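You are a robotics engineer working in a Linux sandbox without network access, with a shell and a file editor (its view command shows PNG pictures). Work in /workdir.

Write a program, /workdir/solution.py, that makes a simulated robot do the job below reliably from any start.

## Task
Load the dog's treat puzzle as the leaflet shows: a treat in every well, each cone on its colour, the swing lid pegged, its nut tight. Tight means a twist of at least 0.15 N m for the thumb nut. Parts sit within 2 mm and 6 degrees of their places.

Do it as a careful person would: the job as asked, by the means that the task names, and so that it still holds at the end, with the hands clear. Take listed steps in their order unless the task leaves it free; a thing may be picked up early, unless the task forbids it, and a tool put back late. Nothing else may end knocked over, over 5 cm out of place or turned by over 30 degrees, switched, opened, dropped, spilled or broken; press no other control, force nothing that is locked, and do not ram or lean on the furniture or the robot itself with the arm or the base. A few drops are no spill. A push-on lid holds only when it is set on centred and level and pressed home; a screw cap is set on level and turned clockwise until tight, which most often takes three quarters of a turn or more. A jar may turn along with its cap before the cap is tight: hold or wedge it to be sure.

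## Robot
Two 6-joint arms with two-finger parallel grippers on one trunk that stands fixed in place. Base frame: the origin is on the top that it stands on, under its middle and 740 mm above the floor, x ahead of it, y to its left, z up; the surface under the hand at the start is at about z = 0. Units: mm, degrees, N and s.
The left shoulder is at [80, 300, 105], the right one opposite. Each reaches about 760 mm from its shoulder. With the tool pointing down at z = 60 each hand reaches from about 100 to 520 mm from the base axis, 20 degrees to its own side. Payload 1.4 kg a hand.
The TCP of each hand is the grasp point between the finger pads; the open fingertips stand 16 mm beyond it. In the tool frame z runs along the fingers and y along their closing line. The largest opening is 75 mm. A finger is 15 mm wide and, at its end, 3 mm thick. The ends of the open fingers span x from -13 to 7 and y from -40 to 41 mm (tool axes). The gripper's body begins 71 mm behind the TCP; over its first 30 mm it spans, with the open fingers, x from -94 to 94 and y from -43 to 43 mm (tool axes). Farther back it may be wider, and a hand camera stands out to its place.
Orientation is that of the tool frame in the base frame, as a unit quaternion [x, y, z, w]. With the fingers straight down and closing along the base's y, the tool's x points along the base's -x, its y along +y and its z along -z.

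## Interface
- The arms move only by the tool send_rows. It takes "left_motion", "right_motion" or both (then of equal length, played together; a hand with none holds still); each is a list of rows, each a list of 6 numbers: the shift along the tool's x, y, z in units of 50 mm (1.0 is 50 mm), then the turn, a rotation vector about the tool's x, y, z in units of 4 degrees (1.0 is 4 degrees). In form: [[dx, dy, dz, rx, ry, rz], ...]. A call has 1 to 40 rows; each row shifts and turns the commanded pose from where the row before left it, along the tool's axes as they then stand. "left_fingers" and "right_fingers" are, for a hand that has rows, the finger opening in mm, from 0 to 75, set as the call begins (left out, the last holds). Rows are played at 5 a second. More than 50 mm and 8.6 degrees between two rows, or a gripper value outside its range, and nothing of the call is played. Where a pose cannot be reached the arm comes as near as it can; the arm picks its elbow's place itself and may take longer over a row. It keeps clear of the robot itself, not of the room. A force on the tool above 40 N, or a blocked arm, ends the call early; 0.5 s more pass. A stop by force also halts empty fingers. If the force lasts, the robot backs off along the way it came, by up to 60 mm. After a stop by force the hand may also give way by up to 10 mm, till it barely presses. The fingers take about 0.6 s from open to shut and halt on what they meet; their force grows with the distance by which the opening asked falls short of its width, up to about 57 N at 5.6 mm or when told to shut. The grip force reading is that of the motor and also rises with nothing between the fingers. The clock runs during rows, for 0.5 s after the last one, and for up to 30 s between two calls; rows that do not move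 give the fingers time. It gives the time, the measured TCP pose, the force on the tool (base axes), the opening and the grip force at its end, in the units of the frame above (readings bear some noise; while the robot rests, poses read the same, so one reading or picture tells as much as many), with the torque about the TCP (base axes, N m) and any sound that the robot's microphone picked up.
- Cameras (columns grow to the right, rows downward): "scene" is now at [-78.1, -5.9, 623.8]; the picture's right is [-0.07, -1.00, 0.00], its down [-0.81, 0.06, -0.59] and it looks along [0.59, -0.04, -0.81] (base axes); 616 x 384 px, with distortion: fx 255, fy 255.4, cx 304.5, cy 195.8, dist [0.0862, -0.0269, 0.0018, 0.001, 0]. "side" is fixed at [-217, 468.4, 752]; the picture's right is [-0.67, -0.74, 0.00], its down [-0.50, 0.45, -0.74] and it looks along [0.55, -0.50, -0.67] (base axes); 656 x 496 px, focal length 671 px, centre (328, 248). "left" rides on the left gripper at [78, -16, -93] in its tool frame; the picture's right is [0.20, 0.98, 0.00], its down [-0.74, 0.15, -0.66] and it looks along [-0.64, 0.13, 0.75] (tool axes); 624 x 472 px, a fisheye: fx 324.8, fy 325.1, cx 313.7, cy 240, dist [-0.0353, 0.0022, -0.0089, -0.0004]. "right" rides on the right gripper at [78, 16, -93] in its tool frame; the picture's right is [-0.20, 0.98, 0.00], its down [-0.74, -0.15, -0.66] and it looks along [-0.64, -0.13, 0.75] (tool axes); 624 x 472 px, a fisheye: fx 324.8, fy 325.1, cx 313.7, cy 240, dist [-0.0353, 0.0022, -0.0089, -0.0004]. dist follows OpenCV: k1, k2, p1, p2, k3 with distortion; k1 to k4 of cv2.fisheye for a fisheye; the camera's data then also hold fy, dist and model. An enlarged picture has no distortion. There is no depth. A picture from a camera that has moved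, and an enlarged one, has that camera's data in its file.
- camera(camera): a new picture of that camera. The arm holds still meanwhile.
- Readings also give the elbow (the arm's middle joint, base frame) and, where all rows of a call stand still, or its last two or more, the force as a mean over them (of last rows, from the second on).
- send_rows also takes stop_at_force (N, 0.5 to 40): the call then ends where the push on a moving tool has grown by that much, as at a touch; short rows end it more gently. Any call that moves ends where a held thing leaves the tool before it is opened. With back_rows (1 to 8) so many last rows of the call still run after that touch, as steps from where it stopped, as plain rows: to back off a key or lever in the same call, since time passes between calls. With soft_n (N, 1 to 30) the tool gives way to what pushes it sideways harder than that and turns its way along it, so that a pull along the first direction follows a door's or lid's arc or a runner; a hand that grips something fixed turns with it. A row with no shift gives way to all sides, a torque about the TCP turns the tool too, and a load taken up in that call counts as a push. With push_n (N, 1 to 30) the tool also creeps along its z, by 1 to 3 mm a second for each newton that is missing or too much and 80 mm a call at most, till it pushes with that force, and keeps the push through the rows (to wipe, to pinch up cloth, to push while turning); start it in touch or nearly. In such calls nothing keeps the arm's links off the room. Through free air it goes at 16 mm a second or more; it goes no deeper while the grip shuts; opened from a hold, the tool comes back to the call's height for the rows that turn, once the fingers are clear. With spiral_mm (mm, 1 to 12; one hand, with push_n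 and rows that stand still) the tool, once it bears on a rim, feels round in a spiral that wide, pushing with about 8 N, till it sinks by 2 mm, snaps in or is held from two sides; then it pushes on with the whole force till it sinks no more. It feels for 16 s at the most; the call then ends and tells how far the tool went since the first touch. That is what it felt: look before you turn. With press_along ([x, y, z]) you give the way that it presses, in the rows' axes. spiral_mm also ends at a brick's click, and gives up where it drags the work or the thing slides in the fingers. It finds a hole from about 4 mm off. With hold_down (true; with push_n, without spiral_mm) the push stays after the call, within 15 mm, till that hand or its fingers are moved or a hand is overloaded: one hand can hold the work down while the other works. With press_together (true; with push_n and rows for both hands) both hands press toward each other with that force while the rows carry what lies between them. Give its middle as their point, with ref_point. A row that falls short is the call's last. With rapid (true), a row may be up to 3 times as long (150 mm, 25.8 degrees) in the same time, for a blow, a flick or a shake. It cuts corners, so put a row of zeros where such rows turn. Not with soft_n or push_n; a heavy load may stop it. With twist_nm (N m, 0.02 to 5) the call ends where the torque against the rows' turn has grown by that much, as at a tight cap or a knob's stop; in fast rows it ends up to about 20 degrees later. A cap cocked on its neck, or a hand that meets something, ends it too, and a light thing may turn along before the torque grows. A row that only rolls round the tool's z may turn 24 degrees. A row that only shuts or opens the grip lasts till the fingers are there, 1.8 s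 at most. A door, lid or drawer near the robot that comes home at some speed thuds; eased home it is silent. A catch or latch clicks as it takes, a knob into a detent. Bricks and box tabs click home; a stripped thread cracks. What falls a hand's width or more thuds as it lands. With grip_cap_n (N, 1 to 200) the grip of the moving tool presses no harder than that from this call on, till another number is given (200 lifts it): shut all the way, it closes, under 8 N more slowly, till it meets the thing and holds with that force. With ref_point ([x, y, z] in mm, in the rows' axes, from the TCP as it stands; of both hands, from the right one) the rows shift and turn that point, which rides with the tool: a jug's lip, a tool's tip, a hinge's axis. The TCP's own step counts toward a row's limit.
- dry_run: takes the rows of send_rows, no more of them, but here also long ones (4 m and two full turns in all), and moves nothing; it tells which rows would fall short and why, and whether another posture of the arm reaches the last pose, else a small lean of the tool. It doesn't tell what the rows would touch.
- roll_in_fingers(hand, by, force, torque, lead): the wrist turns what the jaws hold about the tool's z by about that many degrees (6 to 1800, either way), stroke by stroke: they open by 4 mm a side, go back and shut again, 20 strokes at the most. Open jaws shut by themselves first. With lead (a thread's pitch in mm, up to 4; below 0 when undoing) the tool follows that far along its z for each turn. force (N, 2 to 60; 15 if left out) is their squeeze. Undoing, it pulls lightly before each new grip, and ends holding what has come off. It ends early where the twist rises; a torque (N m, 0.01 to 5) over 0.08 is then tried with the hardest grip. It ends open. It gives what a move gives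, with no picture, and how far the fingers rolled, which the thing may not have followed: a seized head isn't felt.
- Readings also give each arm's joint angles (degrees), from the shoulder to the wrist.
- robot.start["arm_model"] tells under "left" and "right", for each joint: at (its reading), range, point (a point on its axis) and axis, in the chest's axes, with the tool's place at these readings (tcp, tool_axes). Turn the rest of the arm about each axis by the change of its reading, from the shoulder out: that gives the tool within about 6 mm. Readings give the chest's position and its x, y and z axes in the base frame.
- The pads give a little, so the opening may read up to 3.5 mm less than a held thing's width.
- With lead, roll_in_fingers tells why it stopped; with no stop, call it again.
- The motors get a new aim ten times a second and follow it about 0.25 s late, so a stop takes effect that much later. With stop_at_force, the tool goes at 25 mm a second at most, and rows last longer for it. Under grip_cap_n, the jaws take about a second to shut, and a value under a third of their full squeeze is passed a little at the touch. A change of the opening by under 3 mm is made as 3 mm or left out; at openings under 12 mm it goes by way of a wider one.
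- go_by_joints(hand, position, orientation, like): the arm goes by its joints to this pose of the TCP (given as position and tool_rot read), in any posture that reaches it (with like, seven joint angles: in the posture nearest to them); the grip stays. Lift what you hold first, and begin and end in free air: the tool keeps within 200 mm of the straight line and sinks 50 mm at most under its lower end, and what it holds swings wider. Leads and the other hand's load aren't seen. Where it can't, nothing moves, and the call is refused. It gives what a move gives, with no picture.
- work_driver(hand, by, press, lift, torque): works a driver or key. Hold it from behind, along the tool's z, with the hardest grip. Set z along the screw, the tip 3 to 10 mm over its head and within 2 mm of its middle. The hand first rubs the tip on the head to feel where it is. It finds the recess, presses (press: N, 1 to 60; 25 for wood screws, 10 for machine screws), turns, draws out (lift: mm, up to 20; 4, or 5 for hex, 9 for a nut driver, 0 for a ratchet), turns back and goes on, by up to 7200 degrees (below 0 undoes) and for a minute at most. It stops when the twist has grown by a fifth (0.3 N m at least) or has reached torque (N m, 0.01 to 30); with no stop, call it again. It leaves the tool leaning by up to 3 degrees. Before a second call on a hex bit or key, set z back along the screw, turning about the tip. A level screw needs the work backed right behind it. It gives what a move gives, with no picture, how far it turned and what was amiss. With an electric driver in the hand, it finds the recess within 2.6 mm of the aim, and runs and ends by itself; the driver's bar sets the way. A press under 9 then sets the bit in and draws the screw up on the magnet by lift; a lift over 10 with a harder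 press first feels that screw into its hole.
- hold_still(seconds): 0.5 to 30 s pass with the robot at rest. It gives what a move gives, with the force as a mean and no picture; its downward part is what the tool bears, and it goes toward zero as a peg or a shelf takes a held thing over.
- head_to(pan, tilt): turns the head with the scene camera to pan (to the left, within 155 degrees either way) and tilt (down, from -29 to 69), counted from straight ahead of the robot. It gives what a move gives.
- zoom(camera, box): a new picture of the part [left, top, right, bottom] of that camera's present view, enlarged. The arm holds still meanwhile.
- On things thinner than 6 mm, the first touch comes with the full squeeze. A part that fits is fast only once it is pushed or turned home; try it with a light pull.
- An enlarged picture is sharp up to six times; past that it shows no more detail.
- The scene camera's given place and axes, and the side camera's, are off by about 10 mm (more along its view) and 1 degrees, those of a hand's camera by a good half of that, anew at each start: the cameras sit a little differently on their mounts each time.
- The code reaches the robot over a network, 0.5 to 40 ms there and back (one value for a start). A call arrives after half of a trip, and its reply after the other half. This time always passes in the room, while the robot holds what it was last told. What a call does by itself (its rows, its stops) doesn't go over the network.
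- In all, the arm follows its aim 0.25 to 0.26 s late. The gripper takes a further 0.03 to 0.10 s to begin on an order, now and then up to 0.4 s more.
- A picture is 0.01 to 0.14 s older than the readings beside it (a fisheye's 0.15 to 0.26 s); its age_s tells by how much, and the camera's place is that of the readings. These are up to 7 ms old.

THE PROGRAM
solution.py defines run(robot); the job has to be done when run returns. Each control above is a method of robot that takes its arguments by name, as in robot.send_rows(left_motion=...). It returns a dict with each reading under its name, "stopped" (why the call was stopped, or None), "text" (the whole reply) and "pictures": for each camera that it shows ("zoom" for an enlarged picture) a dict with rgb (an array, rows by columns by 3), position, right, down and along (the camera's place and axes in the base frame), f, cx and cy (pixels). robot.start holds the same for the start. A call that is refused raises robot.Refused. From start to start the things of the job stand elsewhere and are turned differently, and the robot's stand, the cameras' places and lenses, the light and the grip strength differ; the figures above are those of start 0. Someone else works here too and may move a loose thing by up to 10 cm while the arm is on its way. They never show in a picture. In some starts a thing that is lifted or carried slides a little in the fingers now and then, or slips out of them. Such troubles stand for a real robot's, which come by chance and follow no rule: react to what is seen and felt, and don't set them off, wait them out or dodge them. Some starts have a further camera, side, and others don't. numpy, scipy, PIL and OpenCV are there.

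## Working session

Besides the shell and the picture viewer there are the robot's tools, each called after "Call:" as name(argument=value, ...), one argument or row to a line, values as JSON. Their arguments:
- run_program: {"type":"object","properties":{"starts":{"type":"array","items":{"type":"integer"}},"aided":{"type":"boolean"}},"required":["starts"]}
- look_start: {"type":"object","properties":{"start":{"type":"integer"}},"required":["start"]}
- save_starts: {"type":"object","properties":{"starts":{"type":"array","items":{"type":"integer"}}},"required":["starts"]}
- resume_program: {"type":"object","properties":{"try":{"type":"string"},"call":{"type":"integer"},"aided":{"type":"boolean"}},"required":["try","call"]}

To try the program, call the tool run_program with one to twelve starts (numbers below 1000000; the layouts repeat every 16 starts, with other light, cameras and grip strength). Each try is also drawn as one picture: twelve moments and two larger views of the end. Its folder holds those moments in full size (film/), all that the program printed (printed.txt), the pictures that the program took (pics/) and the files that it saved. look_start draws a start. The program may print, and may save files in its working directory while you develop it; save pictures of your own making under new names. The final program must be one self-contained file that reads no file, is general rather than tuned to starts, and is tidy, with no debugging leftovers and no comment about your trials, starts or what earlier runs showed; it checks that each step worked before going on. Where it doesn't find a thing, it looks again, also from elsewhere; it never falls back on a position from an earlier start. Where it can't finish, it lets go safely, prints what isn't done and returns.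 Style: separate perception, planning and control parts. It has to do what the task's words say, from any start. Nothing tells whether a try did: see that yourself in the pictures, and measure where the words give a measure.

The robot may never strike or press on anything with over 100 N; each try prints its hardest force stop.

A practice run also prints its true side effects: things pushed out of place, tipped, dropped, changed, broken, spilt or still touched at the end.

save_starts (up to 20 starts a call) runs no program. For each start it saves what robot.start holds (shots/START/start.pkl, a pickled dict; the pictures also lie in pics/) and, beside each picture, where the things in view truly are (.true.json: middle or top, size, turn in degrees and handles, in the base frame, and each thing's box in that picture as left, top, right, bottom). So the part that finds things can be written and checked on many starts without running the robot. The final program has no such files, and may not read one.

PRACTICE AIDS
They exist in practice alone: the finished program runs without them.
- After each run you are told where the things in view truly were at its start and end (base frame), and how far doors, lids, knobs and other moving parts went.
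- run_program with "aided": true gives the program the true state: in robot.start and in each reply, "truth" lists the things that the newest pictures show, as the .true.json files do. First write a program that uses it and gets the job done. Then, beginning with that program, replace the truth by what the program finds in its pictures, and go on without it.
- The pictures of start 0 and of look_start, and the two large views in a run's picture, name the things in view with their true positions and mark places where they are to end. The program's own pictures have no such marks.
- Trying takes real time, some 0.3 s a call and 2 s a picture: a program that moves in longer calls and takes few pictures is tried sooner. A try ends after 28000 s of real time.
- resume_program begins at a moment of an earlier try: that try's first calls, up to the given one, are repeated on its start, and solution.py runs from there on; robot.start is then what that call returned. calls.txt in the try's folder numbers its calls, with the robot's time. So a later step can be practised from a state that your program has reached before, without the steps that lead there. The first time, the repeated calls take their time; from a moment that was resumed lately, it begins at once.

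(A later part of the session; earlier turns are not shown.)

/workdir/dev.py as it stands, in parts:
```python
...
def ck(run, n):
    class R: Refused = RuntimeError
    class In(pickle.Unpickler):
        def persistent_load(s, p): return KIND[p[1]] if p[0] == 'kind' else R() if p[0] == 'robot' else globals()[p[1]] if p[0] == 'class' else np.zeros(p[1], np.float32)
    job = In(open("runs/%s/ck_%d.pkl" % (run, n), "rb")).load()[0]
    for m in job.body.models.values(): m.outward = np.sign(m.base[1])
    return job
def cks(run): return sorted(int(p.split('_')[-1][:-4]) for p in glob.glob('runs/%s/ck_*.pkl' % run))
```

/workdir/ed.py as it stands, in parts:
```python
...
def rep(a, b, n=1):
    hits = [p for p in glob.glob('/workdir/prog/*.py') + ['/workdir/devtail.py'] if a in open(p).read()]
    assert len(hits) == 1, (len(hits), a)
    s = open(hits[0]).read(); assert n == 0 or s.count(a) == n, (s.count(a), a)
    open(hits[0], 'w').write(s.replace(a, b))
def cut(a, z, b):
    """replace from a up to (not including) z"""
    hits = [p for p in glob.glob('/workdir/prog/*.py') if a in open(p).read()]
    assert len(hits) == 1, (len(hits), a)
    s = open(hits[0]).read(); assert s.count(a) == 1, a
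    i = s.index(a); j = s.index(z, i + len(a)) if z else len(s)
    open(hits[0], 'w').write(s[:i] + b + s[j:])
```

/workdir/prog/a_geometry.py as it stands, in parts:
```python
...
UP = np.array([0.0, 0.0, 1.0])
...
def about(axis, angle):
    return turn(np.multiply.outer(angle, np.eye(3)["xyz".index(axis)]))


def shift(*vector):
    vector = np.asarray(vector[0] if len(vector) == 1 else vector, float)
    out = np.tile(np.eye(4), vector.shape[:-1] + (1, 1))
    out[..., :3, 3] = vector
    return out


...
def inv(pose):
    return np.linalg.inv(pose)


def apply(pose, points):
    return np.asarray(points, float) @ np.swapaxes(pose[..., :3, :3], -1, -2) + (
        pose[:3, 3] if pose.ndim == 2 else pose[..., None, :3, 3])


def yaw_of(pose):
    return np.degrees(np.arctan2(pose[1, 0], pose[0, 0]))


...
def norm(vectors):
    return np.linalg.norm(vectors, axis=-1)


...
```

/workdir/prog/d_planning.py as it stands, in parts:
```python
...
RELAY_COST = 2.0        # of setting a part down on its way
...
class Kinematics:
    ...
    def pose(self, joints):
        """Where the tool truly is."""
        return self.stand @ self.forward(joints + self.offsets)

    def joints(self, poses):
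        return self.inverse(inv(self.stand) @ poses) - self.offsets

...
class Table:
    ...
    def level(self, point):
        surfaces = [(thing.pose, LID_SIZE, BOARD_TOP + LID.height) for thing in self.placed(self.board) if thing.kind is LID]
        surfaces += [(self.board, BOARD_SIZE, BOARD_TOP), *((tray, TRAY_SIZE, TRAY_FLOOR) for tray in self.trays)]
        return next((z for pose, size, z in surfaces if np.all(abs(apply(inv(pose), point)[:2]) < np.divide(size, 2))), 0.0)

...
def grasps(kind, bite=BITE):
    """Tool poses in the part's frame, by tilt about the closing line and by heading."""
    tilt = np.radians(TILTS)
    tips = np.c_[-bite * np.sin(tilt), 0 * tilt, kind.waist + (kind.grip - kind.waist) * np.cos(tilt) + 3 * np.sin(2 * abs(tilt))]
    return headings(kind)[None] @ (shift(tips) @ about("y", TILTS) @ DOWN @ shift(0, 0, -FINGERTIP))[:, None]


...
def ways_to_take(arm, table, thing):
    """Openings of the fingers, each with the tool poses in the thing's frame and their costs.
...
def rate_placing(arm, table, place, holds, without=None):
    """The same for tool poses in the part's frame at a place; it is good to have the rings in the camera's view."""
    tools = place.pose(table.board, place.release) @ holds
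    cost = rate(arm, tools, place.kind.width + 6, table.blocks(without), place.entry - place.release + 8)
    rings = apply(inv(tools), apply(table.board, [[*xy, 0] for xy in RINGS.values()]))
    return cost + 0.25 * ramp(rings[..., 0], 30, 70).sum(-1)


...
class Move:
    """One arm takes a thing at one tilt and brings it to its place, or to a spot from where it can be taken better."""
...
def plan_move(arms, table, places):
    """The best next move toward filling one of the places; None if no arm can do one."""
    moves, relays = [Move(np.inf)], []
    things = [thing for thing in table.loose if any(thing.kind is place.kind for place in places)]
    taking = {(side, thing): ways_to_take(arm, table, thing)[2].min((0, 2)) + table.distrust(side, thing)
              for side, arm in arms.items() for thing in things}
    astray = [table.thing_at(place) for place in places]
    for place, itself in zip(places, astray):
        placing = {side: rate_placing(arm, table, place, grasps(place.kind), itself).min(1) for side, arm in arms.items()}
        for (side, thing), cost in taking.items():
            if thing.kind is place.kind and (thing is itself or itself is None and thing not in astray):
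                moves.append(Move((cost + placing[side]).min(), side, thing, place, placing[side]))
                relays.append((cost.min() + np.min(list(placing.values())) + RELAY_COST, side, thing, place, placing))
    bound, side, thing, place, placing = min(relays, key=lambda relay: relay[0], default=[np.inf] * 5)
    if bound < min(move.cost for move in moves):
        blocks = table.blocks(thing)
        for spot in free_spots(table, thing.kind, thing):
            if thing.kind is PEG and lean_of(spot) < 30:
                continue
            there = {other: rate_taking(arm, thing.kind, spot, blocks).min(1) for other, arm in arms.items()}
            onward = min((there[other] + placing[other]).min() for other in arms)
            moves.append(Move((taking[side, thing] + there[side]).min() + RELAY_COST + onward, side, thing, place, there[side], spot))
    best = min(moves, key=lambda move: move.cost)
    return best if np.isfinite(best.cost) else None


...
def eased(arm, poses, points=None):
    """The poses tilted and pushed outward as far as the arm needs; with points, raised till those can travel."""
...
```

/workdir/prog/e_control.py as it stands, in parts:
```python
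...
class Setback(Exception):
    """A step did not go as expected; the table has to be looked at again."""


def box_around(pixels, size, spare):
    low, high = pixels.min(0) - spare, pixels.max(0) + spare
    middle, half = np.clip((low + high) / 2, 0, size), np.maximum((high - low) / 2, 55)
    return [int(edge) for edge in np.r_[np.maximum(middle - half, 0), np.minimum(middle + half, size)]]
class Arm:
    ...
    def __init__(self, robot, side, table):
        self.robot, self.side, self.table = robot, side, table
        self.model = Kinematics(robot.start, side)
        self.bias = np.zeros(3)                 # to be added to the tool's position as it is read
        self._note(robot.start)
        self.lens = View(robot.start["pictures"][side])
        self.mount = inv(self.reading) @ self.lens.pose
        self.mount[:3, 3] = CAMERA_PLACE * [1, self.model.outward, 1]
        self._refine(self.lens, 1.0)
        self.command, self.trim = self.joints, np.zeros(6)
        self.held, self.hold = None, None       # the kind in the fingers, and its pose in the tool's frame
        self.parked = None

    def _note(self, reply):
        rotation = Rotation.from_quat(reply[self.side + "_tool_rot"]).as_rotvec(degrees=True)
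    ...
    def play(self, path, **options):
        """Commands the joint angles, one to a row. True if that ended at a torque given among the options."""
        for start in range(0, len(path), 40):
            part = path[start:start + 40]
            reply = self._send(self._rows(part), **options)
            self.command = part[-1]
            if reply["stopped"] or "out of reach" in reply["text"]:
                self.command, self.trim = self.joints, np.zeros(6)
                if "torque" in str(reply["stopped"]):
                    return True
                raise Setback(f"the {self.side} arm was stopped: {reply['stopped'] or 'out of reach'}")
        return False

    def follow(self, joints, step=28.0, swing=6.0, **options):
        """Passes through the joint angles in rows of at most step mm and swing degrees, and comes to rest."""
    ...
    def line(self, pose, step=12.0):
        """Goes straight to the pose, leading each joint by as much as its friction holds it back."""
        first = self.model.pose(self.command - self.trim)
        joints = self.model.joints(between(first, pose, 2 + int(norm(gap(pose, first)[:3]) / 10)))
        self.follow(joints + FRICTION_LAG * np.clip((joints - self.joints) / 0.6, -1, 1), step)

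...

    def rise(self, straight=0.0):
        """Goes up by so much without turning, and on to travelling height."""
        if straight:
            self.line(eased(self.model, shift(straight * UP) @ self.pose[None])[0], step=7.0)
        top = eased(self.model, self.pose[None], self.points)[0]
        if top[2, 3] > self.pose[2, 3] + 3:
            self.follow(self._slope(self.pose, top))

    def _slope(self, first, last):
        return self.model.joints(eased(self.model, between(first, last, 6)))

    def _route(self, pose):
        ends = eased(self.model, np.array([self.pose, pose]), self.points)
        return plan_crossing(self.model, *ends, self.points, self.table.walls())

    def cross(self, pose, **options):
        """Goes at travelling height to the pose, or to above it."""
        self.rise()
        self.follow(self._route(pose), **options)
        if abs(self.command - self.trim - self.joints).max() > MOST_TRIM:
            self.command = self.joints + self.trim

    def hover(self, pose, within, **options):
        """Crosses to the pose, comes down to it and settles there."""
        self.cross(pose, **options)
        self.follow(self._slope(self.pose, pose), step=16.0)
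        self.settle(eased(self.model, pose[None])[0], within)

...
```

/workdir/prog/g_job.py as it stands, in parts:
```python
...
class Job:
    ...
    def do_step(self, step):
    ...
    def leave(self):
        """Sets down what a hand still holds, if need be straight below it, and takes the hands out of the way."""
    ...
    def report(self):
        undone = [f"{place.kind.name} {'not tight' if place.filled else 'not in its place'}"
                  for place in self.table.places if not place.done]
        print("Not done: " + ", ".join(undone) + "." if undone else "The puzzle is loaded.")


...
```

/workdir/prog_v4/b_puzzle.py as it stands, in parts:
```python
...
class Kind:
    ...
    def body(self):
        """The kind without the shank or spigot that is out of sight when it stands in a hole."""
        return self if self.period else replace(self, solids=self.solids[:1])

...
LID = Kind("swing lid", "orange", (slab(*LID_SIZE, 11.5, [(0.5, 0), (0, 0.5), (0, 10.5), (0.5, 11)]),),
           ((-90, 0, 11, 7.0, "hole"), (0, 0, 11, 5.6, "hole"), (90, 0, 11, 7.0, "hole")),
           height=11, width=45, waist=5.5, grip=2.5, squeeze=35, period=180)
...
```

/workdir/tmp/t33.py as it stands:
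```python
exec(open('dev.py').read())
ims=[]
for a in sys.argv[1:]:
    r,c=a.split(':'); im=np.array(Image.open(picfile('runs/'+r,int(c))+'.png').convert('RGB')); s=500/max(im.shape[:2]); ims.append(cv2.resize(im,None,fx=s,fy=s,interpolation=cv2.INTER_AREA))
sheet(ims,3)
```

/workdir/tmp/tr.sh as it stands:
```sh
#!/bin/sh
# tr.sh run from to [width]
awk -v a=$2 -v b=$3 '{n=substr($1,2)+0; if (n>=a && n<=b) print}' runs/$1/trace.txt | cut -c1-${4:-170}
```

View /workdir/runs/036_start70/film.png

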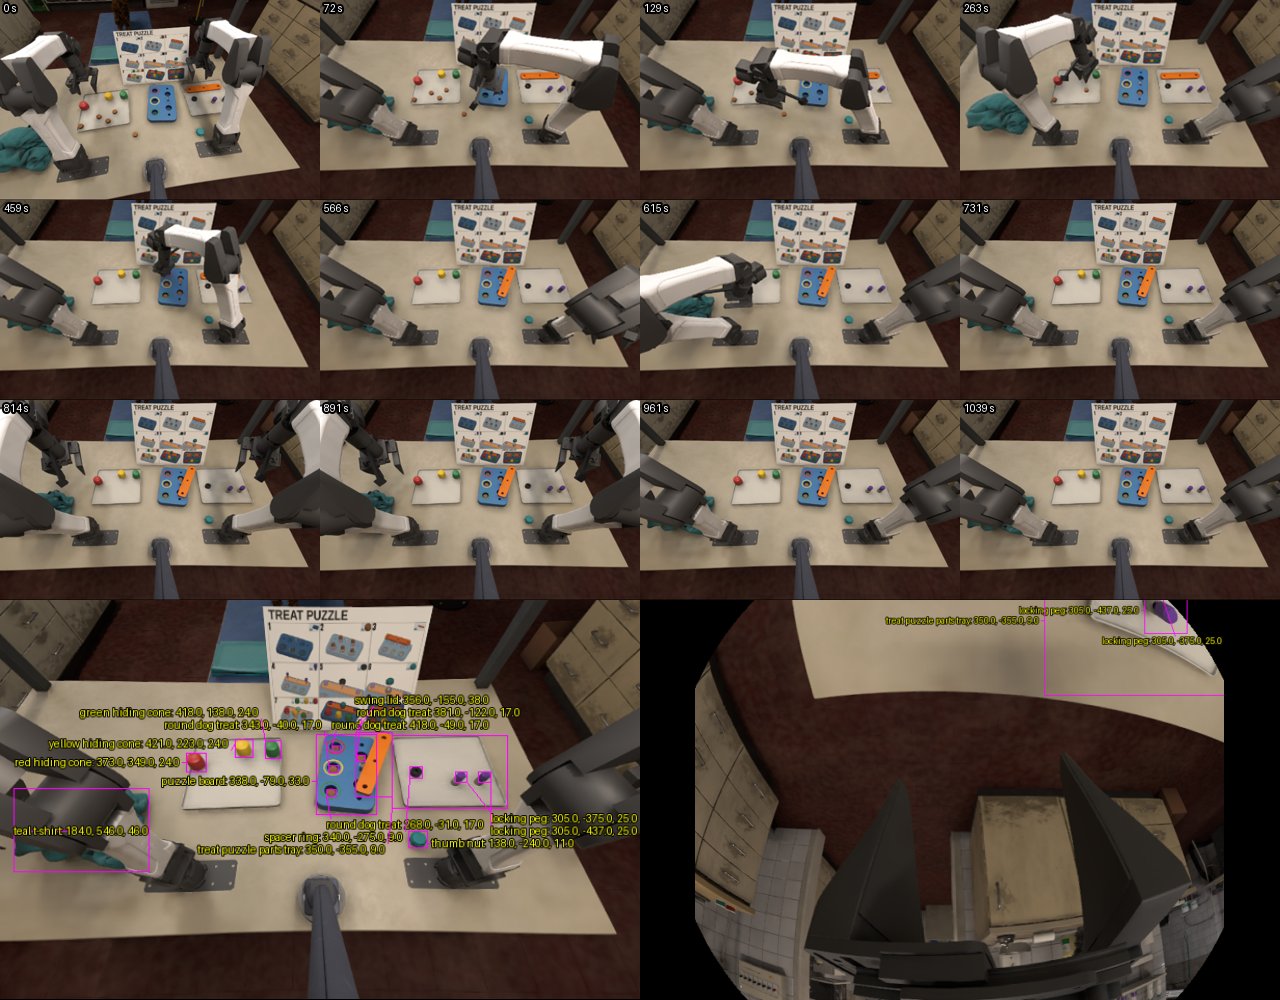

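```bash
cd /workdir; cat > tmp/v1.py <<'E'
exec(open('dev.py').read())
job=ck('036_start70',323); t=job.table
print(t.board)
lid=[x for x in t.loose if x.kind is LID][0]
print(lid.pose, t.level(lid.middle), apply(inv(t.board),lid.middle))
for s,m in job.body.models.items():
    o,tools,c=ways_to_take(m,t,lid); print(s,c.min())
for z in (32,):
    lid.pose=shift(356,-155,32)@about('z',yaw_of(lid.pose))
    for s,m in job.body.models.items():
        o,tools,c=ways_to_take(m,t,lid); print(s,c.min())
E
PYTHONPATH=.:$PYTHONPATH python tmp/v1.py; python - <<'E'
import os,sys
os.chdir('/workdir')
sys.argv=['x','036_start70:317','036_start70:316','036_start70:321']
exec(open('tmp/t33.py').read())
E
```

```text
[[ -0.99  -0.13   0.   348.44]
 [  0.13  -0.99   0.   -80.48]
 [  0.     0.     1.    32.  ]
 [  0.     0.     0.     1.  ]]
[[  -0.92   -0.39    0.    368.37]
 [   0.39   -0.92    0.   -156.58]
 [   0.      0.      1.     32.  ]
 [   0.      0.      0.      1.  ]] 32.0 [-29.41  72.96   5.5 ]
left 5.15566812917675
right 0.7675754178210586
left 10.967698404869711
right 0.7700179890328125
```

View /workdir/tmp/m.png

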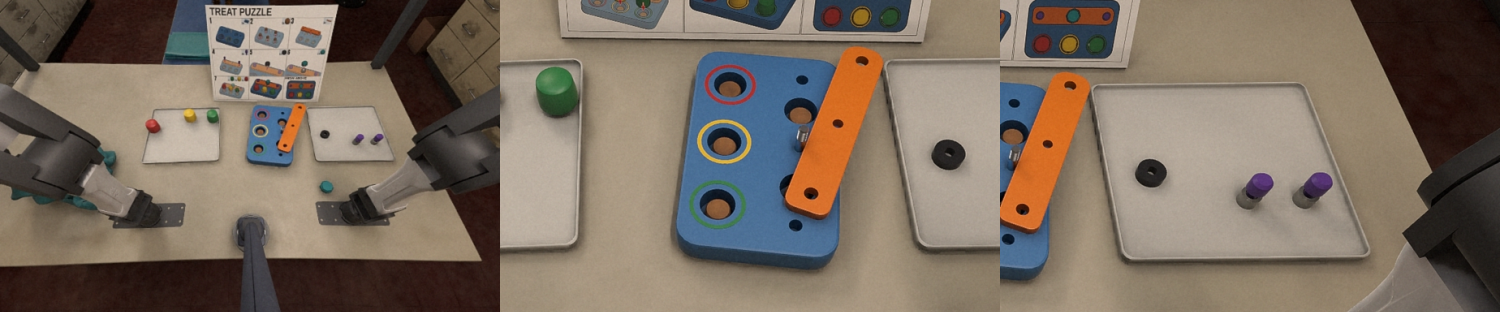

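```bash
cd /workdir; tmp/tr.sh 036_start59 140 185 230 | grep -v dry_run; echo ....; tmp/tr.sh 036_start88 170 290 230 | grep -v dry_run | head -50; cat ed.py; cat build.sh; ls exp
```

```text
[140 220s] settle [-1.4 -0.7 -0.5 -0.1 -0.  -0.1] trim [ 0.1 -0.2  0.1  0.1 -0.1  0.2]
[141 220s] locate_resting treat q=0.95/105/1 [ 0.5 -1.   0.1  0.  -0.   0. ] at [448.8 398.4   5.5] lean 0
[143 223s] lower left 2.0 [-0.4 -0.8]
[144 226s] grip width 23.7 hold [ 0.8  0.  22.5] tilt 0 q [-20.  34.  83.  64.  89.  74.]
[149 234s] locate_held treat q=1.00/62/1 [-0.9  0.  -1.3  0.1 -0.6  0. ]
[150 234s] locate_board q=0.95/658/1 [-0.5 -1.1  0.3 -0.1  0.  -0. ]
[154 243s] settle [ 0.4 -0.4 -0.1 -0.1  0.2 -0.1] trim [-0.  -0.7  0.8 -0.2 -0.   0.5]
[155 243s] locate_held treat q=0.94/58/1 [ 0.  -0.1  0.   0.1 -0.4  0. ]
[156 243s] locate_board q=0.90/573/1 [ 0.6  0.   0.4 -0.1  0.1  0.1]
[157 247s] settle [ 0.2  0.1  0.4  0.  -0.1  0. ] trim [-0.  -0.7  0.7 -0.1  0.   0.5]
[158 247s] locate_held treat q=0.94/58/1 [ 0.1 -0.   0.1  0.  -0.3  0. ]
[159 247s] locate_board q=0.90/575/1 [ 0.2  0.3  0.5 -0.   0.1  0. ]
[163 251s] locate_board q=0.94/710/1 [-1.3 -0.4  0.5 -0.   0.  -0.1]
[164 251s] well_is_filled 0.51 0.000 off [-1.2  0. ]
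[164 251s] inspect True
[164 251s] plan_move ==== left treat from [112.9 206.4   0. ] to (0.0, -40.0) cost 6.2
[168 262s] locate_resting treat q=1.00/109/1 [ 0.1 -0.3  1.6  0.   0.  -0. ] at [111.2 206.9   1.6] lean 0
[171 270s] send_rows | left hand out of reach, approached as far as the arm can: row 5 (row 5: the arm would meet the robot's body; short by 6.0 mm and 1.0 degrees) left joints allow a turn about the tool's z of: [30.0, 0.0]
[171 270s] SETBACK the left arm was stopped: out of reach
[176 277s] locate_board q=0.95/782/1 [ 0.9  0.4  0.   0.   0.  -0. ]
[183 277s] survey swing lid(413,-312|0.0) thumb nut(180,-243|0.0|L89) treat(113,206|0.0) treat(142,334|0.0) peg(307,-326|0.0) peg(303,-388|0.0) spacer(347,-229|0.0) green cone(439,227|0.0) red cone(364,395|0.0) yellow cone(411,286
[183 277s] plan_move ==== left treat from [112.9 206.5   0. ] to (0.0, -40.0) cost 10.2
....
[173 252s] locate_held treat q=1.00/59/1 [-0.6  0.1  0.5  0.1 -0.8 -0. ]
[174 252s] locate_board q=0.94/547/1 [-1.  -0.8  0.8 -0.2  0.   0. ]
[178 261s] settle [-0.4 -0.  -0.2  0.1  0.2 -0.1] trim [-0.1 -0.  -0.  -0.  -0.1 -0.1]
[179 261s] locate_held treat q=0.99/58/1 [ 0.   0.   0.1  0.  -0.6 -0. ]
[180 261s] locate_board q=0.89/453/1 [ 0.7  0.4  1.  -0.3  0.1  0.1]
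[184 265s] locate_board q=0.91/526/1 [-0.1  0.2  1.3 -0.2  0.1 -0. ]
[185 265s] well_is_filled 0.49 0.000 off [-1.6 -0.7]
[185 265s] inspect True
[185 265s] plan_move ==== left treat from [  8.2 225.7   0. ] to (-48.0, 36.0) cost 18.0
[194 281s] locate_resting treat q=0.98/108/1 [ 0.8 -0.8  2.  -0.   0.  -0. ] at [  6.9 226.9   2. ] lean 0
[205 284s] send_rows | left hand out of reach, approached as far as the arm can: row 6 (row 6: the arm would meet the robot's body; short by 13.0 mm and 4.0 degrees) left joints allow a turn about the tool's z of: [0.0, -10.0]
[205 284s] SETBACK the left arm was stopped: out of reach
[211 298s] locate_board q=0.89/728/1 [ 0.8  0.2  0.1  0.   0.  -0. ]
[218 298s] survey swing lid(364,-351|0.0) peg(258,-372|0.0) peg(259,-434|0.0) spacer(292,-272|0.0) thumb nut(204,-333|0.0) treat(8,226|0.0) green cone(246,151|0.0) yellow cone(354,202|0.0) red cone(383,309|0.0)
[218 298s] plan_move ==== left treat from [  8.2 225.7   0. ] to (-48.0, 36.0) cost 22.0
[238 315s] locate_resting treat q=0.99/109/1 [ 0.9 -0.9  1.8  0.  -0.   0. ] at [  6.7 227.    1.8] lean 0
[256 322s] settle [-1.  -1.   2.5 -0.5  0.5 -0.2] trim [ 0.1 -0.6 -0.3  0.3  0.2 -0. ]
[257 322s] locate_resting treat q=1.00/102/1 [-1.  -0.7 -0.7  0.  -0.  -0. ] at [  5.7 226.3   1. ] lean 0
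[259 324s] lower left -0.0 [-0.6 -0.6]
[260 331s] grip width 23.8 hold [-2.1 -0.  22.7] tilt 25 q [157.  -6. 143.  64. 100. -29.]
[265 343s] locate_held treat q=1.00/71/1 [ 0.2  0.  -0.5 -0.1  0.6 -0. ]
[266 343s] locate_board q=0.93/589/1 [-1.7 -0.8  0.9 -0.1 -0.1 -0.1]
[272 357s] settle [-0.1 -0.8  1.  -0.1  0.2 -0.1] trim [ 0.1 -0.4 -0.3  0.2 -0.5 -0.1]
[273 357s] locate_held treat q=0.94/67/1 [ 0.1 -0.1 -0.3  0.2  0.2  0.1]
[274 357s] locate_board q=0.83/552/1 [ 0.5  0.4  1.  -0.1 -0.1  0.2]
[278 361s] locate_board q=0.90/597/1 [-0.6 -0.2  1.1 -0.1 -0.1 -0.1]
[279 361s] well_is_filled 0.46 0.000 off [0.  0.8]
[279 361s] inspect True
[279 361s] plan_move ==== right swing lid from [ 364.3 -351.3    4. ] to (0.0, 36.0) cost 1.4
[285 374s] locate_resting swing lid q=0.87/226/2 [-0.4 -0.8  0.1 -0.2 -0.  -0. ] at [ 364.  -352.2    4.1] lean 0
[289 380s] settle [-0.1  0.8  0.7  0.   0.1 -0.2] trim [ 0.1 -0.  -0.3  0.3  0.1  0.4]
[290 380s] locate_resting swing lid q=0.88/226/2 [ 1.  -0.6 -0.  -0.2 -0.  -0. ] at [ 364.9 -352.7    4. ] lean 0
import glob
def rep(a, b, n=1):
    hits = [p for p in glob.glob('/workdir/prog/*.py') + ['/workdir/devtail.py'] if a in open(p).read()]
    assert len(hits) == 1, (len(hits), a)
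    s = open(hits[0]).read(); assert n == 0 or s.count(a) == n, (s.count(a), a)
    open(hits[0], 'w').write(s.replace(a, b))
def cut(a, z, b):
    """replace from a up to (not including) z"""
    hits = [p for p in glob.glob('/workdir/prog/*.py') if a in open(p).read()]
    assert len(hits) == 1, (len(hits), a)
    s = open(hits[0]).read(); assert s.count(a) == 1, a
    i = s.index(a); j = s.index(z, i + len(a)) if z else len(s)
    open(hits[0], 'w').write(s[:i] + b + s[j:])
#!/bin/sh
# build.sh [final] | build.sh [experiment.py or -] [checkpoint]
cd /workdir; cat prog/[a-z]_*.py > solution.py
if [ "$1" != final ]; then
  cat devtail.py >> solution.py
  [ -f "$1" ] && cat "$1" >> solution.py
  [ -n "$2" ] && python3 -c "import sys,zlib,base64; print('_RESUME =', base64.b64encode(zlib.compress(open('$2','rb').read())))" >> solution.py
fi
(cd tmp; PYTHONPATH=..:$PYTHONPATH python3 -B -c "import solution") && wc -l solution.py
e1.py
e10.py
e11.py
e12.py
e13.py
e14.py
e15.py
e16.py
e17.py
e18.py
e2.py
e3.py
e4.py
e5.py
e6.py
e7.py
e8.py
e9.py
```

```bash
cd /workdir; cp -r prog prog_v5; cat > tmp/e1.py <<'E'
from ed import *
rep('''    """A step did not go as expected; the table has to be looked at again."""
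''','''    """A step did not go as expected; the table has to be looked at again."""


class OutOfReach(Setback):
    """An arm fell short of its aim."""
''')
rep('''                raise Setback(f"the {self.side} arm was stopped: {reply['stopped'] or 'out of reach'}")
''','''                if reply["stopped"]:
                    raise Setback(f"the {self.side} arm was stopped: {reply['stopped']}")
                raise OutOfReach(f"the {self.side} arm fell short of its aim")
''')
rep('''        self.parked = None

    def _note''','''        self.trail = self.joints[None]          # joint angles along its latest way through free air
        self.parked = None

    def _note''')
cut('''    def rise(self, straight=0.0):''','''    def _slope(''','''    def rise(self, straight=0.0):
        """Goes up by so much without turning, and on to travelling height; if it is hemmed in, back the way it came."""
        try:
            if straight:
                self.line(eased(self.model, shift(straight * UP) @ self.pose[None])[0], step=7.0)
            top = eased(self.model, self.pose[None], self.points)[0]
            if top[2, 3] > self.pose[2, 3] + 3:
                self.follow(self._slope(self.pose, top))
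        except OutOfReach:
            self.trail = self.trail[:1 + norm(self.trail - self.joints).argmin()]
            self.follow(self.trail[::-1], step=16.0)

''')
rep('''        self.follow(self._route(pose), **options)
''','''        self.trail = np.vstack([self.joints, self._route(pose)])
        self.follow(self.trail[1:], **options)
''')
rep('''        self.follow(self._slope(self.pose, pose), step=16.0)
''','''        slope = self._slope(self.pose, pose)
        self.trail = np.vstack([self.trail, slope])
        self.follow(slope, step=16.0)
''')
cut('''    for place, itself in zip(places, astray):''','''    bound, side, thing, place, placing''','''    for (place, itself), thing in product(zip(places, astray), things):
        if thing.kind is place.kind and (thing is itself or itself is None and thing not in astray):
            placing = {side: rate_placing(arm, table, place, grasps(place.kind), thing).min(1) for side, arm in arms.items()}
            for side in arms:
                moves.append(Move((taking[side, thing] + placing[side]).min(), side, thing, place, placing[side]))
                relays.append((taking[side, thing].min() + np.min(list(placing.values())) + RELAY_COST, side, thing, place, placing))
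''')
E
PYTHONPATH=.:$PYTHONPATH python tmp/e1.py; cat > tmp/v1.py <<'E'
exec(open('dev.py').read())
job=ck('036_start70',323); t=job.table
t0=time.time(); m=plan_move(job.body.models,t,job.steps[1]); print(m.cost,m.side,m.spot,time.time()-t0)
job=ck('036_start70',62); t=job.table
t0=time.time(); m=plan_move(job.body.models,t,job.steps[0]); print(m.cost,m.side,m.spot,time.time()-t0)
print(cks('036_start72'))
E
PYTHONPATH=.:$PYTHONPATH python tmp/v1.py; cat devtail.py
```

```text
1.8015027501353802 right None 0.03189563751220703
0.2911958374969877 right None 2.227973222732544
[62, 91, 135, 165, 203, 252]


# ---- development tracing (not part of the final program)
import zlib as _zl, pickle as _pk, time as _tm, traceback as _tb
np.set_printoptions(precision=1, suppress=True, linewidth=200)
_LOG = open('trace.txt', 'w'); _S = dict(n=0, t=0, calls=0, fits=[], job=None)
def _log(*a): print('[%d %.0fs]' % (_S['calls'], _S['t']), *a, file=_LOG, flush=True)
class _Spy:
    def __init__(s, r): s._r = r; s.start = r.start; s.Refused = r.Refused
    def __getattr__(s, k):
        def call(**kw):
            r = getattr(s._r, k)(**kw); _S['calls'] += 1; _S['t'] = r.get('time_s', _S['t'])
            if k == 'send_rows': _S['reply'] = r
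            if 'sound' in r['text'] or 'heard' in r['text']: _log('SOUND', [l for l in r['text'].split('\n') if 'sound' in l or 'heard' in l])
            if r.get('truth'): _S['truth'] = r['truth']
            if r.get('stopped') or k in ('roll_in_fingers',) or 'spiral_mm' in kw or any(w in r['text'] for w in ('short', 'itself', 'of reach')):
                _log(k, '|', ' '.join(l for l in r['text'].split('\n') if not l.startswith(('left_', 'right_', 'chest', 'head', 'time')))[:500])
            return r
        return call
_vi = View.__init__
def _vinit(s, p): _vi(s, p); s.call = _S['calls']
View.__init__ = _vinit
def _wrap(owner, name, show):
    f = getattr(owner, name) if owner else globals()[name]
    def g(*a, **k):
        out = f(*a, **k)
        m = show(out, *a, **k)
        if m is not None: _log(name, m)
        return out
    setattr(owner, name, g) if owner else globals().__setitem__(name, g)
def _fit(out, view, kind, guess, spread, reach, hidden=None, pivot=None):
    _S['last'] = _S.get('last', [])[-30:] + [out]; _S['nfit'] = _S.get('nfit', 0) + 1
    _S['fits'].append(dict(call=view.call, cam=view.pose, kind=kind.name, nsolids=len(kind.solids), guess=guess, pose=out.pose, share=out.share, edges=out.edges, spread=spread, reach=reach, pivot=pivot,
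                           hidden=None if hidden is None else _zl.compress(np.packbits(hidden).tobytes())))
def _q(pose):
    n = _S.pop('nfit', 1); f = [x for x in _S['last'] if x.pose is pose] or [max(_S['last'][-n:], key=lambda x: x.merit)]
    return '%sq=%.2f/%d/%d' % ('NONE ' if pose is None else '', f[0].share, f[0].edges, n)
def _g(k, o, g): return '' if o is None else gap(aligned(k, o, g), g)
_wrap(None, 'fit', _fit)
_wrap(None, 'locate_board', lambda o, v, g, *a, **k: '%s %s' % (_q(o), '' if o is None else gap(o, g)))
_wrap(None, 'locate_resting', lambda o, v, k, g, *a, **kw: '%s %s %s at %s lean %s' % (k.name, _q(o), _g(k, o, g[0]), o is not None and o[:3, 3], o is not None and round(lean_of(o))))
_wrap(None, 'locate_held', lambda o, v, k, g, p, *a: '%s %s %s' % (k.name, _q(o), '' if o is None else _g(k, inv(p) @ o, inv(p) @ g)))
_wrap(None, 'locate_placed', lambda o, v, p, b, *a: '%s %s %s' % (p.kind.name, _q(o), '' if o is None else _g(p.kind, inv(b) @ o, p.pose(np.eye(4)))))
def _well(o, v, p, b):
    m, r, a = (v.cover([apply(p.pose(b, 0), lathed([(WELL_RADIUS + more, 0)]))]) for more in (0, 1.5, 4.5)); im = cv2.GaussianBlur(v.image, (0, 0), 1); br = im[..., 0] > 1.3 * im[..., 2] + 5
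    c = np.argwhere(m & (br > .5))[:, ::-1]
    return '%.2f %.3f off %s' % (br[m].mean(), br[a & ~r].mean(), len(c) and (v.on_level(c.mean(0), BOARD_TOP - 8.5) - p.pose(b)[:3, 3])[:2])
_wrap(None, 'well_is_filled', _well)
_wrap(None, 'lid_offset', lambda o, *a: '%s %s' % (o, _q(1)))
_wrap(None, 'plan_move', lambda m, *a: m and '==== %s %s from %s to %s cost %.1f' % (m.side, m.thing.kind.name, m.thing.pose[:3, 3], m.place.xy if m.spot is None else m.spot[:3, 3], m.cost))
_wrap(Kinematics, 'calibrate', lambda o, s, *a: 'misfit %.2f board %s %.1f dq %s slip %s stand %s' % (o[1], o[0][:3, 3], yaw_of(o[0]), s.offsets, gap(s.camera_slip, np.eye(4)), gap(s.stand, np.eye(4))))
_wrap(Arm, 'settle', lambda o, s, p, within=0: '%s trim %s' % (gap(p, s.pose), s.trim) if within < 5 else None)
_wrap(Arm, 'lower', lambda o, s, p, **k: 'left %.1f %s' % (o, gap(p, s.pose)[:2]))
_wrap(Arm, 'grip', lambda o, s, k, h: 'width %.1f hold %s tilt %.0f q %s' % (s.width, h[:3, 3], 180 - lean_of(s.pose), s.joints.round()))
def _stock(o, s, *a): return ' '.join('%s(%.0f,%.0f|%.1f%s)' % (t.kind.name, *t.middle[:2], t.doubt, '' if lean_of(t.pose) < 5 else '|L%d' % lean_of(t.pose)) for t in s.table.loose)
_wrap(Lookout, 'survey', _stock); _wrap(Lookout, 'search', _stock)
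_wrap(Lookout, 'inspect', lambda o, *a: str(o))
_wrap(Lookout, 'get_bearings', lambda o, s, *a: 'board %s %.1f trays %s leaflet %s err %s' % (s.table.board[:2, 3], yaw_of(s.table.board), [t[:2, 3].tolist() for t in s.table.trays], s.table.leaflet[:2, 3], gap(s.body.head_error, np.eye(4))))
_si = Setback.__init__
def _sinit(s, *a): _si(s, *a); _log('SETBACK', *a)
Setback.__init__ = _sinit
_ji = Job.__init__
def _jinit(s, r): _ji(s, r); _S['job'] = s
Job.__init__ = _jinit
import io as _io, base64 as _b64, zlib as _zl
_KINDS = {k.name: k for k in PARTS + (BOARD,)}
class _Out(_pk.Pickler):
    def persistent_id(s, o):
        if isinstance(o, Kind): return ('kind', o.name)
        if isinstance(o, _Spy): return ('robot', 0)
        if _S['job'] is not None and o is _S['job'].troubles: return ('big', (1,))
        if isinstance(o, np.ndarray) and o.size > 100000: return ('big', o.shape)
        if isinstance(o, type) and globals().get(o.__name__) is o and o.__module__ == Job.__module__: return ('class', o.__name__)
def _save(job):
    b = _io.BytesIO(); _Out(b).dump((job, _S['calls'])); open('ck_%d.pkl' % _S['calls'], 'wb').write(b.getvalue())
def _restore(robot, data):
    class In(_pk.Unpickler):
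        def persistent_load(s, p): return _KINDS[p[1]] if p[0] == 'kind' else robot if p[0] == 'robot' else globals()[p[1]] if p[0] == 'class' else np.zeros(p[1], np.float32)
    job, _S['calls'] = In(_io.BytesIO(data)).load(); _S['job'] = job
    return job
_adv = Job.advance
def _advance(s, *a, **k): _save(s); return _adv(s, *a, **k)
Job.advance = _advance
_tig = Job.tighten
def _tighten(s, *a): _save(s); return _tig(s, *a)
Job.tighten = _tighten
_wrap(None, 'plan_tightening', lambda o, *a: '==== %s %d deg tilt %.0f' % (o[0], 5 * (len(o[1]) - 1), 180 - lean_of(o[1][0])))
_wrap(Arm, 'twist', lambda o, s, st, torque, swing: '%s %.2f at %d/%d %s F %s M %s' % (o, torque, s._nearest(st), len(st) - 1, gap(st[s._nearest(st)], s.pose), _S['reply'][s.side + '_ft_force'], _S['reply'][s.side + '_moment']))
_RESUME = None
_run = run
def _resumed(robot, job): job.troubles = (Setback, robot.Refused); job.work(); job.leave(); job.report()
def run(robot):
    robot = _Spy(robot)
    try: _resumed(robot, _restore(robot, _zl.decompress(_b64.b64decode(_RESUME)))) if _RESUME else _run(robot)
    except Exception: _log(_tb.format_exc()); print(_tb.format_exc()[-400:])
    finally: _pk.dump(_S['fits'], open('fits.pkl', 'wb'))
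```

```bash
cd /workdir; cat > exp/e19.py <<'E'
def _resumed(robot, job):
    job.troubles = (Setback, robot.Refused)
    job.do_step(next(s for s in job.steps if not all(p.done for p in s))); job.leave(); job.report()
E
./build.sh exp/e19.py runs/036_start72/ck_252.pkl
```

```text
2013 solution.py
```

Call:
resume_program(
  try="036_start72",
  call=252,
)

```text
start 72: the program ran to its end; ended at 1340 s after 802 calls; force stops 0; side effects: puzzle treat2 is still touched; picture: runs/037_start72/film.png
truly, at the start (base frame, mm): puzzle board middle [239.0, -91.0, 33.0], turned -162.0 degrees; round dog treat middle [291.0, 235.0, 12.0], turned 11.0 degrees; round dog treat middle [78.0, 159.0, 8.0], turned 65.0 degrees; round dog treat middle [9.0, 224.0, 8.0], turned -172.0 degrees; round dog treat middle [433.0, 192.0, 8.0], turned -158.0 degrees; round dog treat middle [288.0, 195.0, 12.0], turned -90.0 degrees; red hiding cone middle [385.0, 306.0, 24.0], turned 71.0 degrees; yellow hiding cone middle [355.0, 199.0, 24.0], turned -158.0 degrees; green hiding cone middle [246.0, 148.0, 24.0], turned 90.0 degrees; swing lid middle [360.0, -355.0, 10.0], turned -90.0 degrees; spacer ring middle [290.0, -275.0, 9.0], turned -90.0 degrees; locking peg middle [255.0, -375.0, 25.0], turned -90.0 degrees; locking peg middle [255.0, -437.0, 25.0], turned -90.0 degrees; thumb nut middle [200.0, -334.0, 15.0], turned 99.0 degrees; treat puzzle parts tray middle [300.0, 235.0, 6.0], turned -90.0 degrees; treat puzzle parts tray middle [300.0, -355.0, 9.0], turned -90.0 degrees
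truly, at the end (base frame, mm): puzzle board middle [239.0, -91.0, 33.0], turned -162.0 degrees; round dog treat middle [299.0, -29.0, 17.0], turned -85.0 degrees; round dog treat middle [154.0, -75.0, 17.0], turned 33.0 degrees; round dog treat middle [10.0, 206.0, 14.0], turned -175.0 degrees; round dog treat middle [203.0, -140.0, 17.0], turned -133.0 degrees; round dog treat middle [227.0, -51.0, 17.0], turned -125.0 degrees; red hiding cone middle [385.0, 306.0, 24.0], turned 71.0 degrees; yellow hiding cone middle [355.0, 199.0, 24.0], turned -159.0 degrees; green hiding cone middle [246.0, 148.0, 24.0], turned 90.0 degrees; swing lid middle [360.0, -355.0, 10.0], turned -90.0 degrees; spacer ring middle [290.0, -275.0, 9.0], turned -90.0 degrees; locking peg middle [255.0, -375.0, 25.0], turned -90.0 degrees; locking peg middle [255.0, -437.0, 25.0], turned -90.0 degrees; thumb nut middle [200.0, -334.0, 15.0], turned 99.0 degrees; treat puzzle parts tray middle [300.0, 235.0, 6.0], turned -90.0 degrees; treat puzzle parts tray middle [300.0, -355.0, 9.0], turned -90.0 degrees
1280, in follow
    return self.play(np.array([np.interp(np.r_[at, at[-1]], run, column) for column in way.T]).T, **options)
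           ~~~~~~~~~^^^^^^^^^^^^^^^^^^^^^^^^^^^^^^^^^^^^^^^^^^^^^^^^^^^^^^^^^^^^^^^^^^^^^^^^^^^^^^^^^^^^^^^^
  File "solution.py", line 1270, in play
    raise OutOfReach(f"the {self.side} arm fell short of its aim")
<run_path>.OutOfReach: the left arm fell short of its aim
```

```bash
cd /workdir; grep -v dry_run runs/037_start72/trace.txt | head -40 | cut -c1-260
```

```text
[252 0s] plan_move ==== left treat from [  8.6 224.6   0. ] to (-48.0, 36.0) cost 21.3
[273 376s] locate_resting treat q=1.00/79/1 [ 0.7 -0.9  1.6 -0.   0.  -0. ] at [  6.5 226.2   1.6] lean 0
[299 386s] settle [-0.1 -1.   1.2 -0.1 -0.1 -0.2] trim [-0.  -0.  -0.2  0.3  0.2 -0. ]
[300 386s] locate_resting treat q=1.00/110/1 [-1.8 -1.8 -0.2  0.1 -0.  -0. ] at [  4.7 224.4   1.4] lean 0
[301 387s] send_rows | left hand out of reach, approached as far as the arm can: row 2 (row 2: the arm would meet the robot's body; short by 4.0 mm and 0.0 degrees) left joints allow a turn about the tool's z of: [60.0, 0.0]
[301 387s] SETBACK the left arm fell short of its aim
[306 399s] locate_board q=0.91/742/1 [-0.  -0.  -0.1  0.   0.  -0. ]
[313 399s] survey swing lid(365,-353|0.0) peg(259,-373|0.0) peg(259,-435|0.0) spacer(293,-273|0.0) thumb nut(205,-333|0.0) treat(9,225|0.0) green cone(247,150|0.0) thumb nut(205,466|1.4|L89) yellow cone(354,201|0.0) red cone(384,308|0.0)
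[313 399s] plan_move ==== left treat from [  8.7 224.6   0. ] to (-48.0, 36.0) cost 25.3
[356 471s] search swing lid(365,-353|0.0) peg(259,-373|0.0) peg(259,-435|0.0) spacer(293,-273|0.0) thumb nut(205,-333|0.0) treat(9,225|0.0) green cone(247,150|0.0) thumb nut(205,466|1.4|L89) yellow cone(354,201|0.0) red cone(384,308|0.0) spacer(192,531|1.2|L89
[356 471s] plan_move ==== left treat from [  8.7 224.6   0. ] to (-48.0, 36.0) cost 25.3
[379 494s] locate_resting treat q=1.00/75/1 [ 1.  -0.7  1.5 -0.   0.   0. ] at [  6.3 225.9   1.5] lean 0
[406 504s] settle [-0.7  0.6 -0.  -0.  -0.1 -0.1] trim [ 0.3  0.1 -0.   0.  -0.1  0.2]
[407 504s] locate_resting treat q=1.00/110/1 [-1.6 -1.9  0.   0.1  0.  -0. ] at [  4.8 224.1   1.5] lean 0
[408 505s] send_rows | left hand out of reach, approached as far as the arm can: row 3 (row 3: the arm would meet the robot's body; short by 5.0 mm and 0.0 degrees) left joints allow a turn about the tool's z of: [20.0, 0.0]
[408 505s] SETBACK the left arm fell short of its aim
[413 517s] locate_board q=0.90/738/1 [-0.   0.  -0.1  0.   0.  -0. ]
[420 517s] survey swing lid(365,-353|0.0) peg(259,-373|0.0) peg(259,-435|0.0) spacer(293,-273|0.0) thumb nut(205,-333|0.0) treat(9,225|0.0) green cone(247,150|0.0) thumb nut(206,468|1.4|L89) yellow cone(354,201|0.0) red cone(384,308|0.0)
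[420 517s] plan_move ==== left treat from [  8.7 224.6   0. ] to (-48.0, 36.0) cost 29.4
[463 590s] search swing lid(365,-353|0.0) peg(259,-373|0.0) peg(259,-435|0.0) spacer(293,-273|0.0) thumb nut(205,-333|0.0) treat(9,225|0.0) green cone(247,150|0.0) thumb nut(206,468|1.4|L89) yellow cone(354,201|0.0) red cone(384,308|0.0) spacer(193,530|1.1|L89
[463 590s] plan_move ==== left treat from [  8.7 224.6   0. ] to (-48.0, 36.0) cost 29.4
[486 612s] locate_resting treat q=1.00/73/1 [ 0.6 -0.9  1.6 -0.   0.  -0. ] at [  6.2 226.    1.6] lean 0
[503 621s] send_rows | left hand out of reach, approached as far as the arm can: row 1 (row 1: the arm would meet the robot's body; short by 3.0 mm and 1.0 degrees) left joints allow a turn about the tool's z of: [0.0, 0.0]
[503 621s] SETBACK the left arm fell short of its aim
[509 634s] locate_board q=0.91/743/1 [-0.   0.  -0.1  0.   0.   0. ]
[516 634s] survey swing lid(365,-353|0.0) peg(259,-373|0.0) peg(259,-435|0.0) spacer(293,-273|0.0) thumb nut(205,-333|0.0) treat(9,225|0.0) green cone(247,150|0.0) thumb nut(206,466|1.4|L89) yellow cone(354,201|0.0) red cone(383,308|0.0)
[516 634s] plan_move ==== left treat from [  8.6 224.6   0. ] to (-48.0, 36.0) cost 33.3
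[559 706s] search swing lid(365,-353|0.0) peg(259,-373|0.0) peg(259,-435|0.0) spacer(293,-273|0.0) thumb nut(205,-333|0.0) treat(9,225|0.0) green cone(247,150|0.0) thumb nut(206,466|1.4|L89) yellow cone(354,201|0.0) red cone(383,308|0.0) spacer(193,530|1.2|L89
[559 706s] plan_move ==== right treat from [ 344.1 -400.4    4. ] to (-48.0, 36.0) cost 31.2
[563 716s] locate_resting treat NONE q=0.10/10/2  at False lean False
[563 716s] SETBACK the treat is not where it was seen
[566 719s] locate_board q=0.90/738/1 [ 0.  -0.  -0.1  0.   0.  -0. ]
[573 719s] survey swing lid(365,-353|0.0) peg(259,-373|0.0) peg(259,-435|0.0) spacer(293,-273|0.0) thumb nut(204,-333|0.0) treat(9,225|0.0) green cone(247,150|0.0) yellow cone(354,201|0.0) thumb nut(206,467|1.4|L89) red cone(383,308|0.0)
[573 719s] plan_move ==== left treat from [  8.7 224.6   0. ] to (-48.0, 36.0) cost 33.7
[616 791s] search swing lid(365,-353|0.0) peg(259,-373|0.0) peg(259,-435|0.0) spacer(293,-273|0.0) thumb nut(204,-333|0.0) treat(9,225|0.0) green cone(247,150|0.0) yellow cone(354,201|0.0) thumb nut(206,467|1.4|L89) red cone(383,308|0.0) spacer(193,531|0.9|L89
[616 791s] plan_move ==== right treat from [ 343.2 -403.1    4. ] to (-48.0, 36.0) cost 30.5
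[620 800s] locate_resting treat NONE q=0.18/20/2  at False lean False
[620 800s] SETBACK the treat is not where it was seen
[623 804s] locate_board q=0.90/740/1 [ 0.  -0.  -0.1  0.  -0.   0. ]
[630 804s] survey swing lid(365,-353|0.0) peg(259,-373|0.0) peg(259,-435|0.0) spacer(293,-273|0.0) thumb nut(204,-333|0.0) treat(9,225|0.0) green cone(247,150|0.0) yellow cone(354,201|0.0) thumb nut(206,466|1.4|L89) red cone(384,308|0.0)
```

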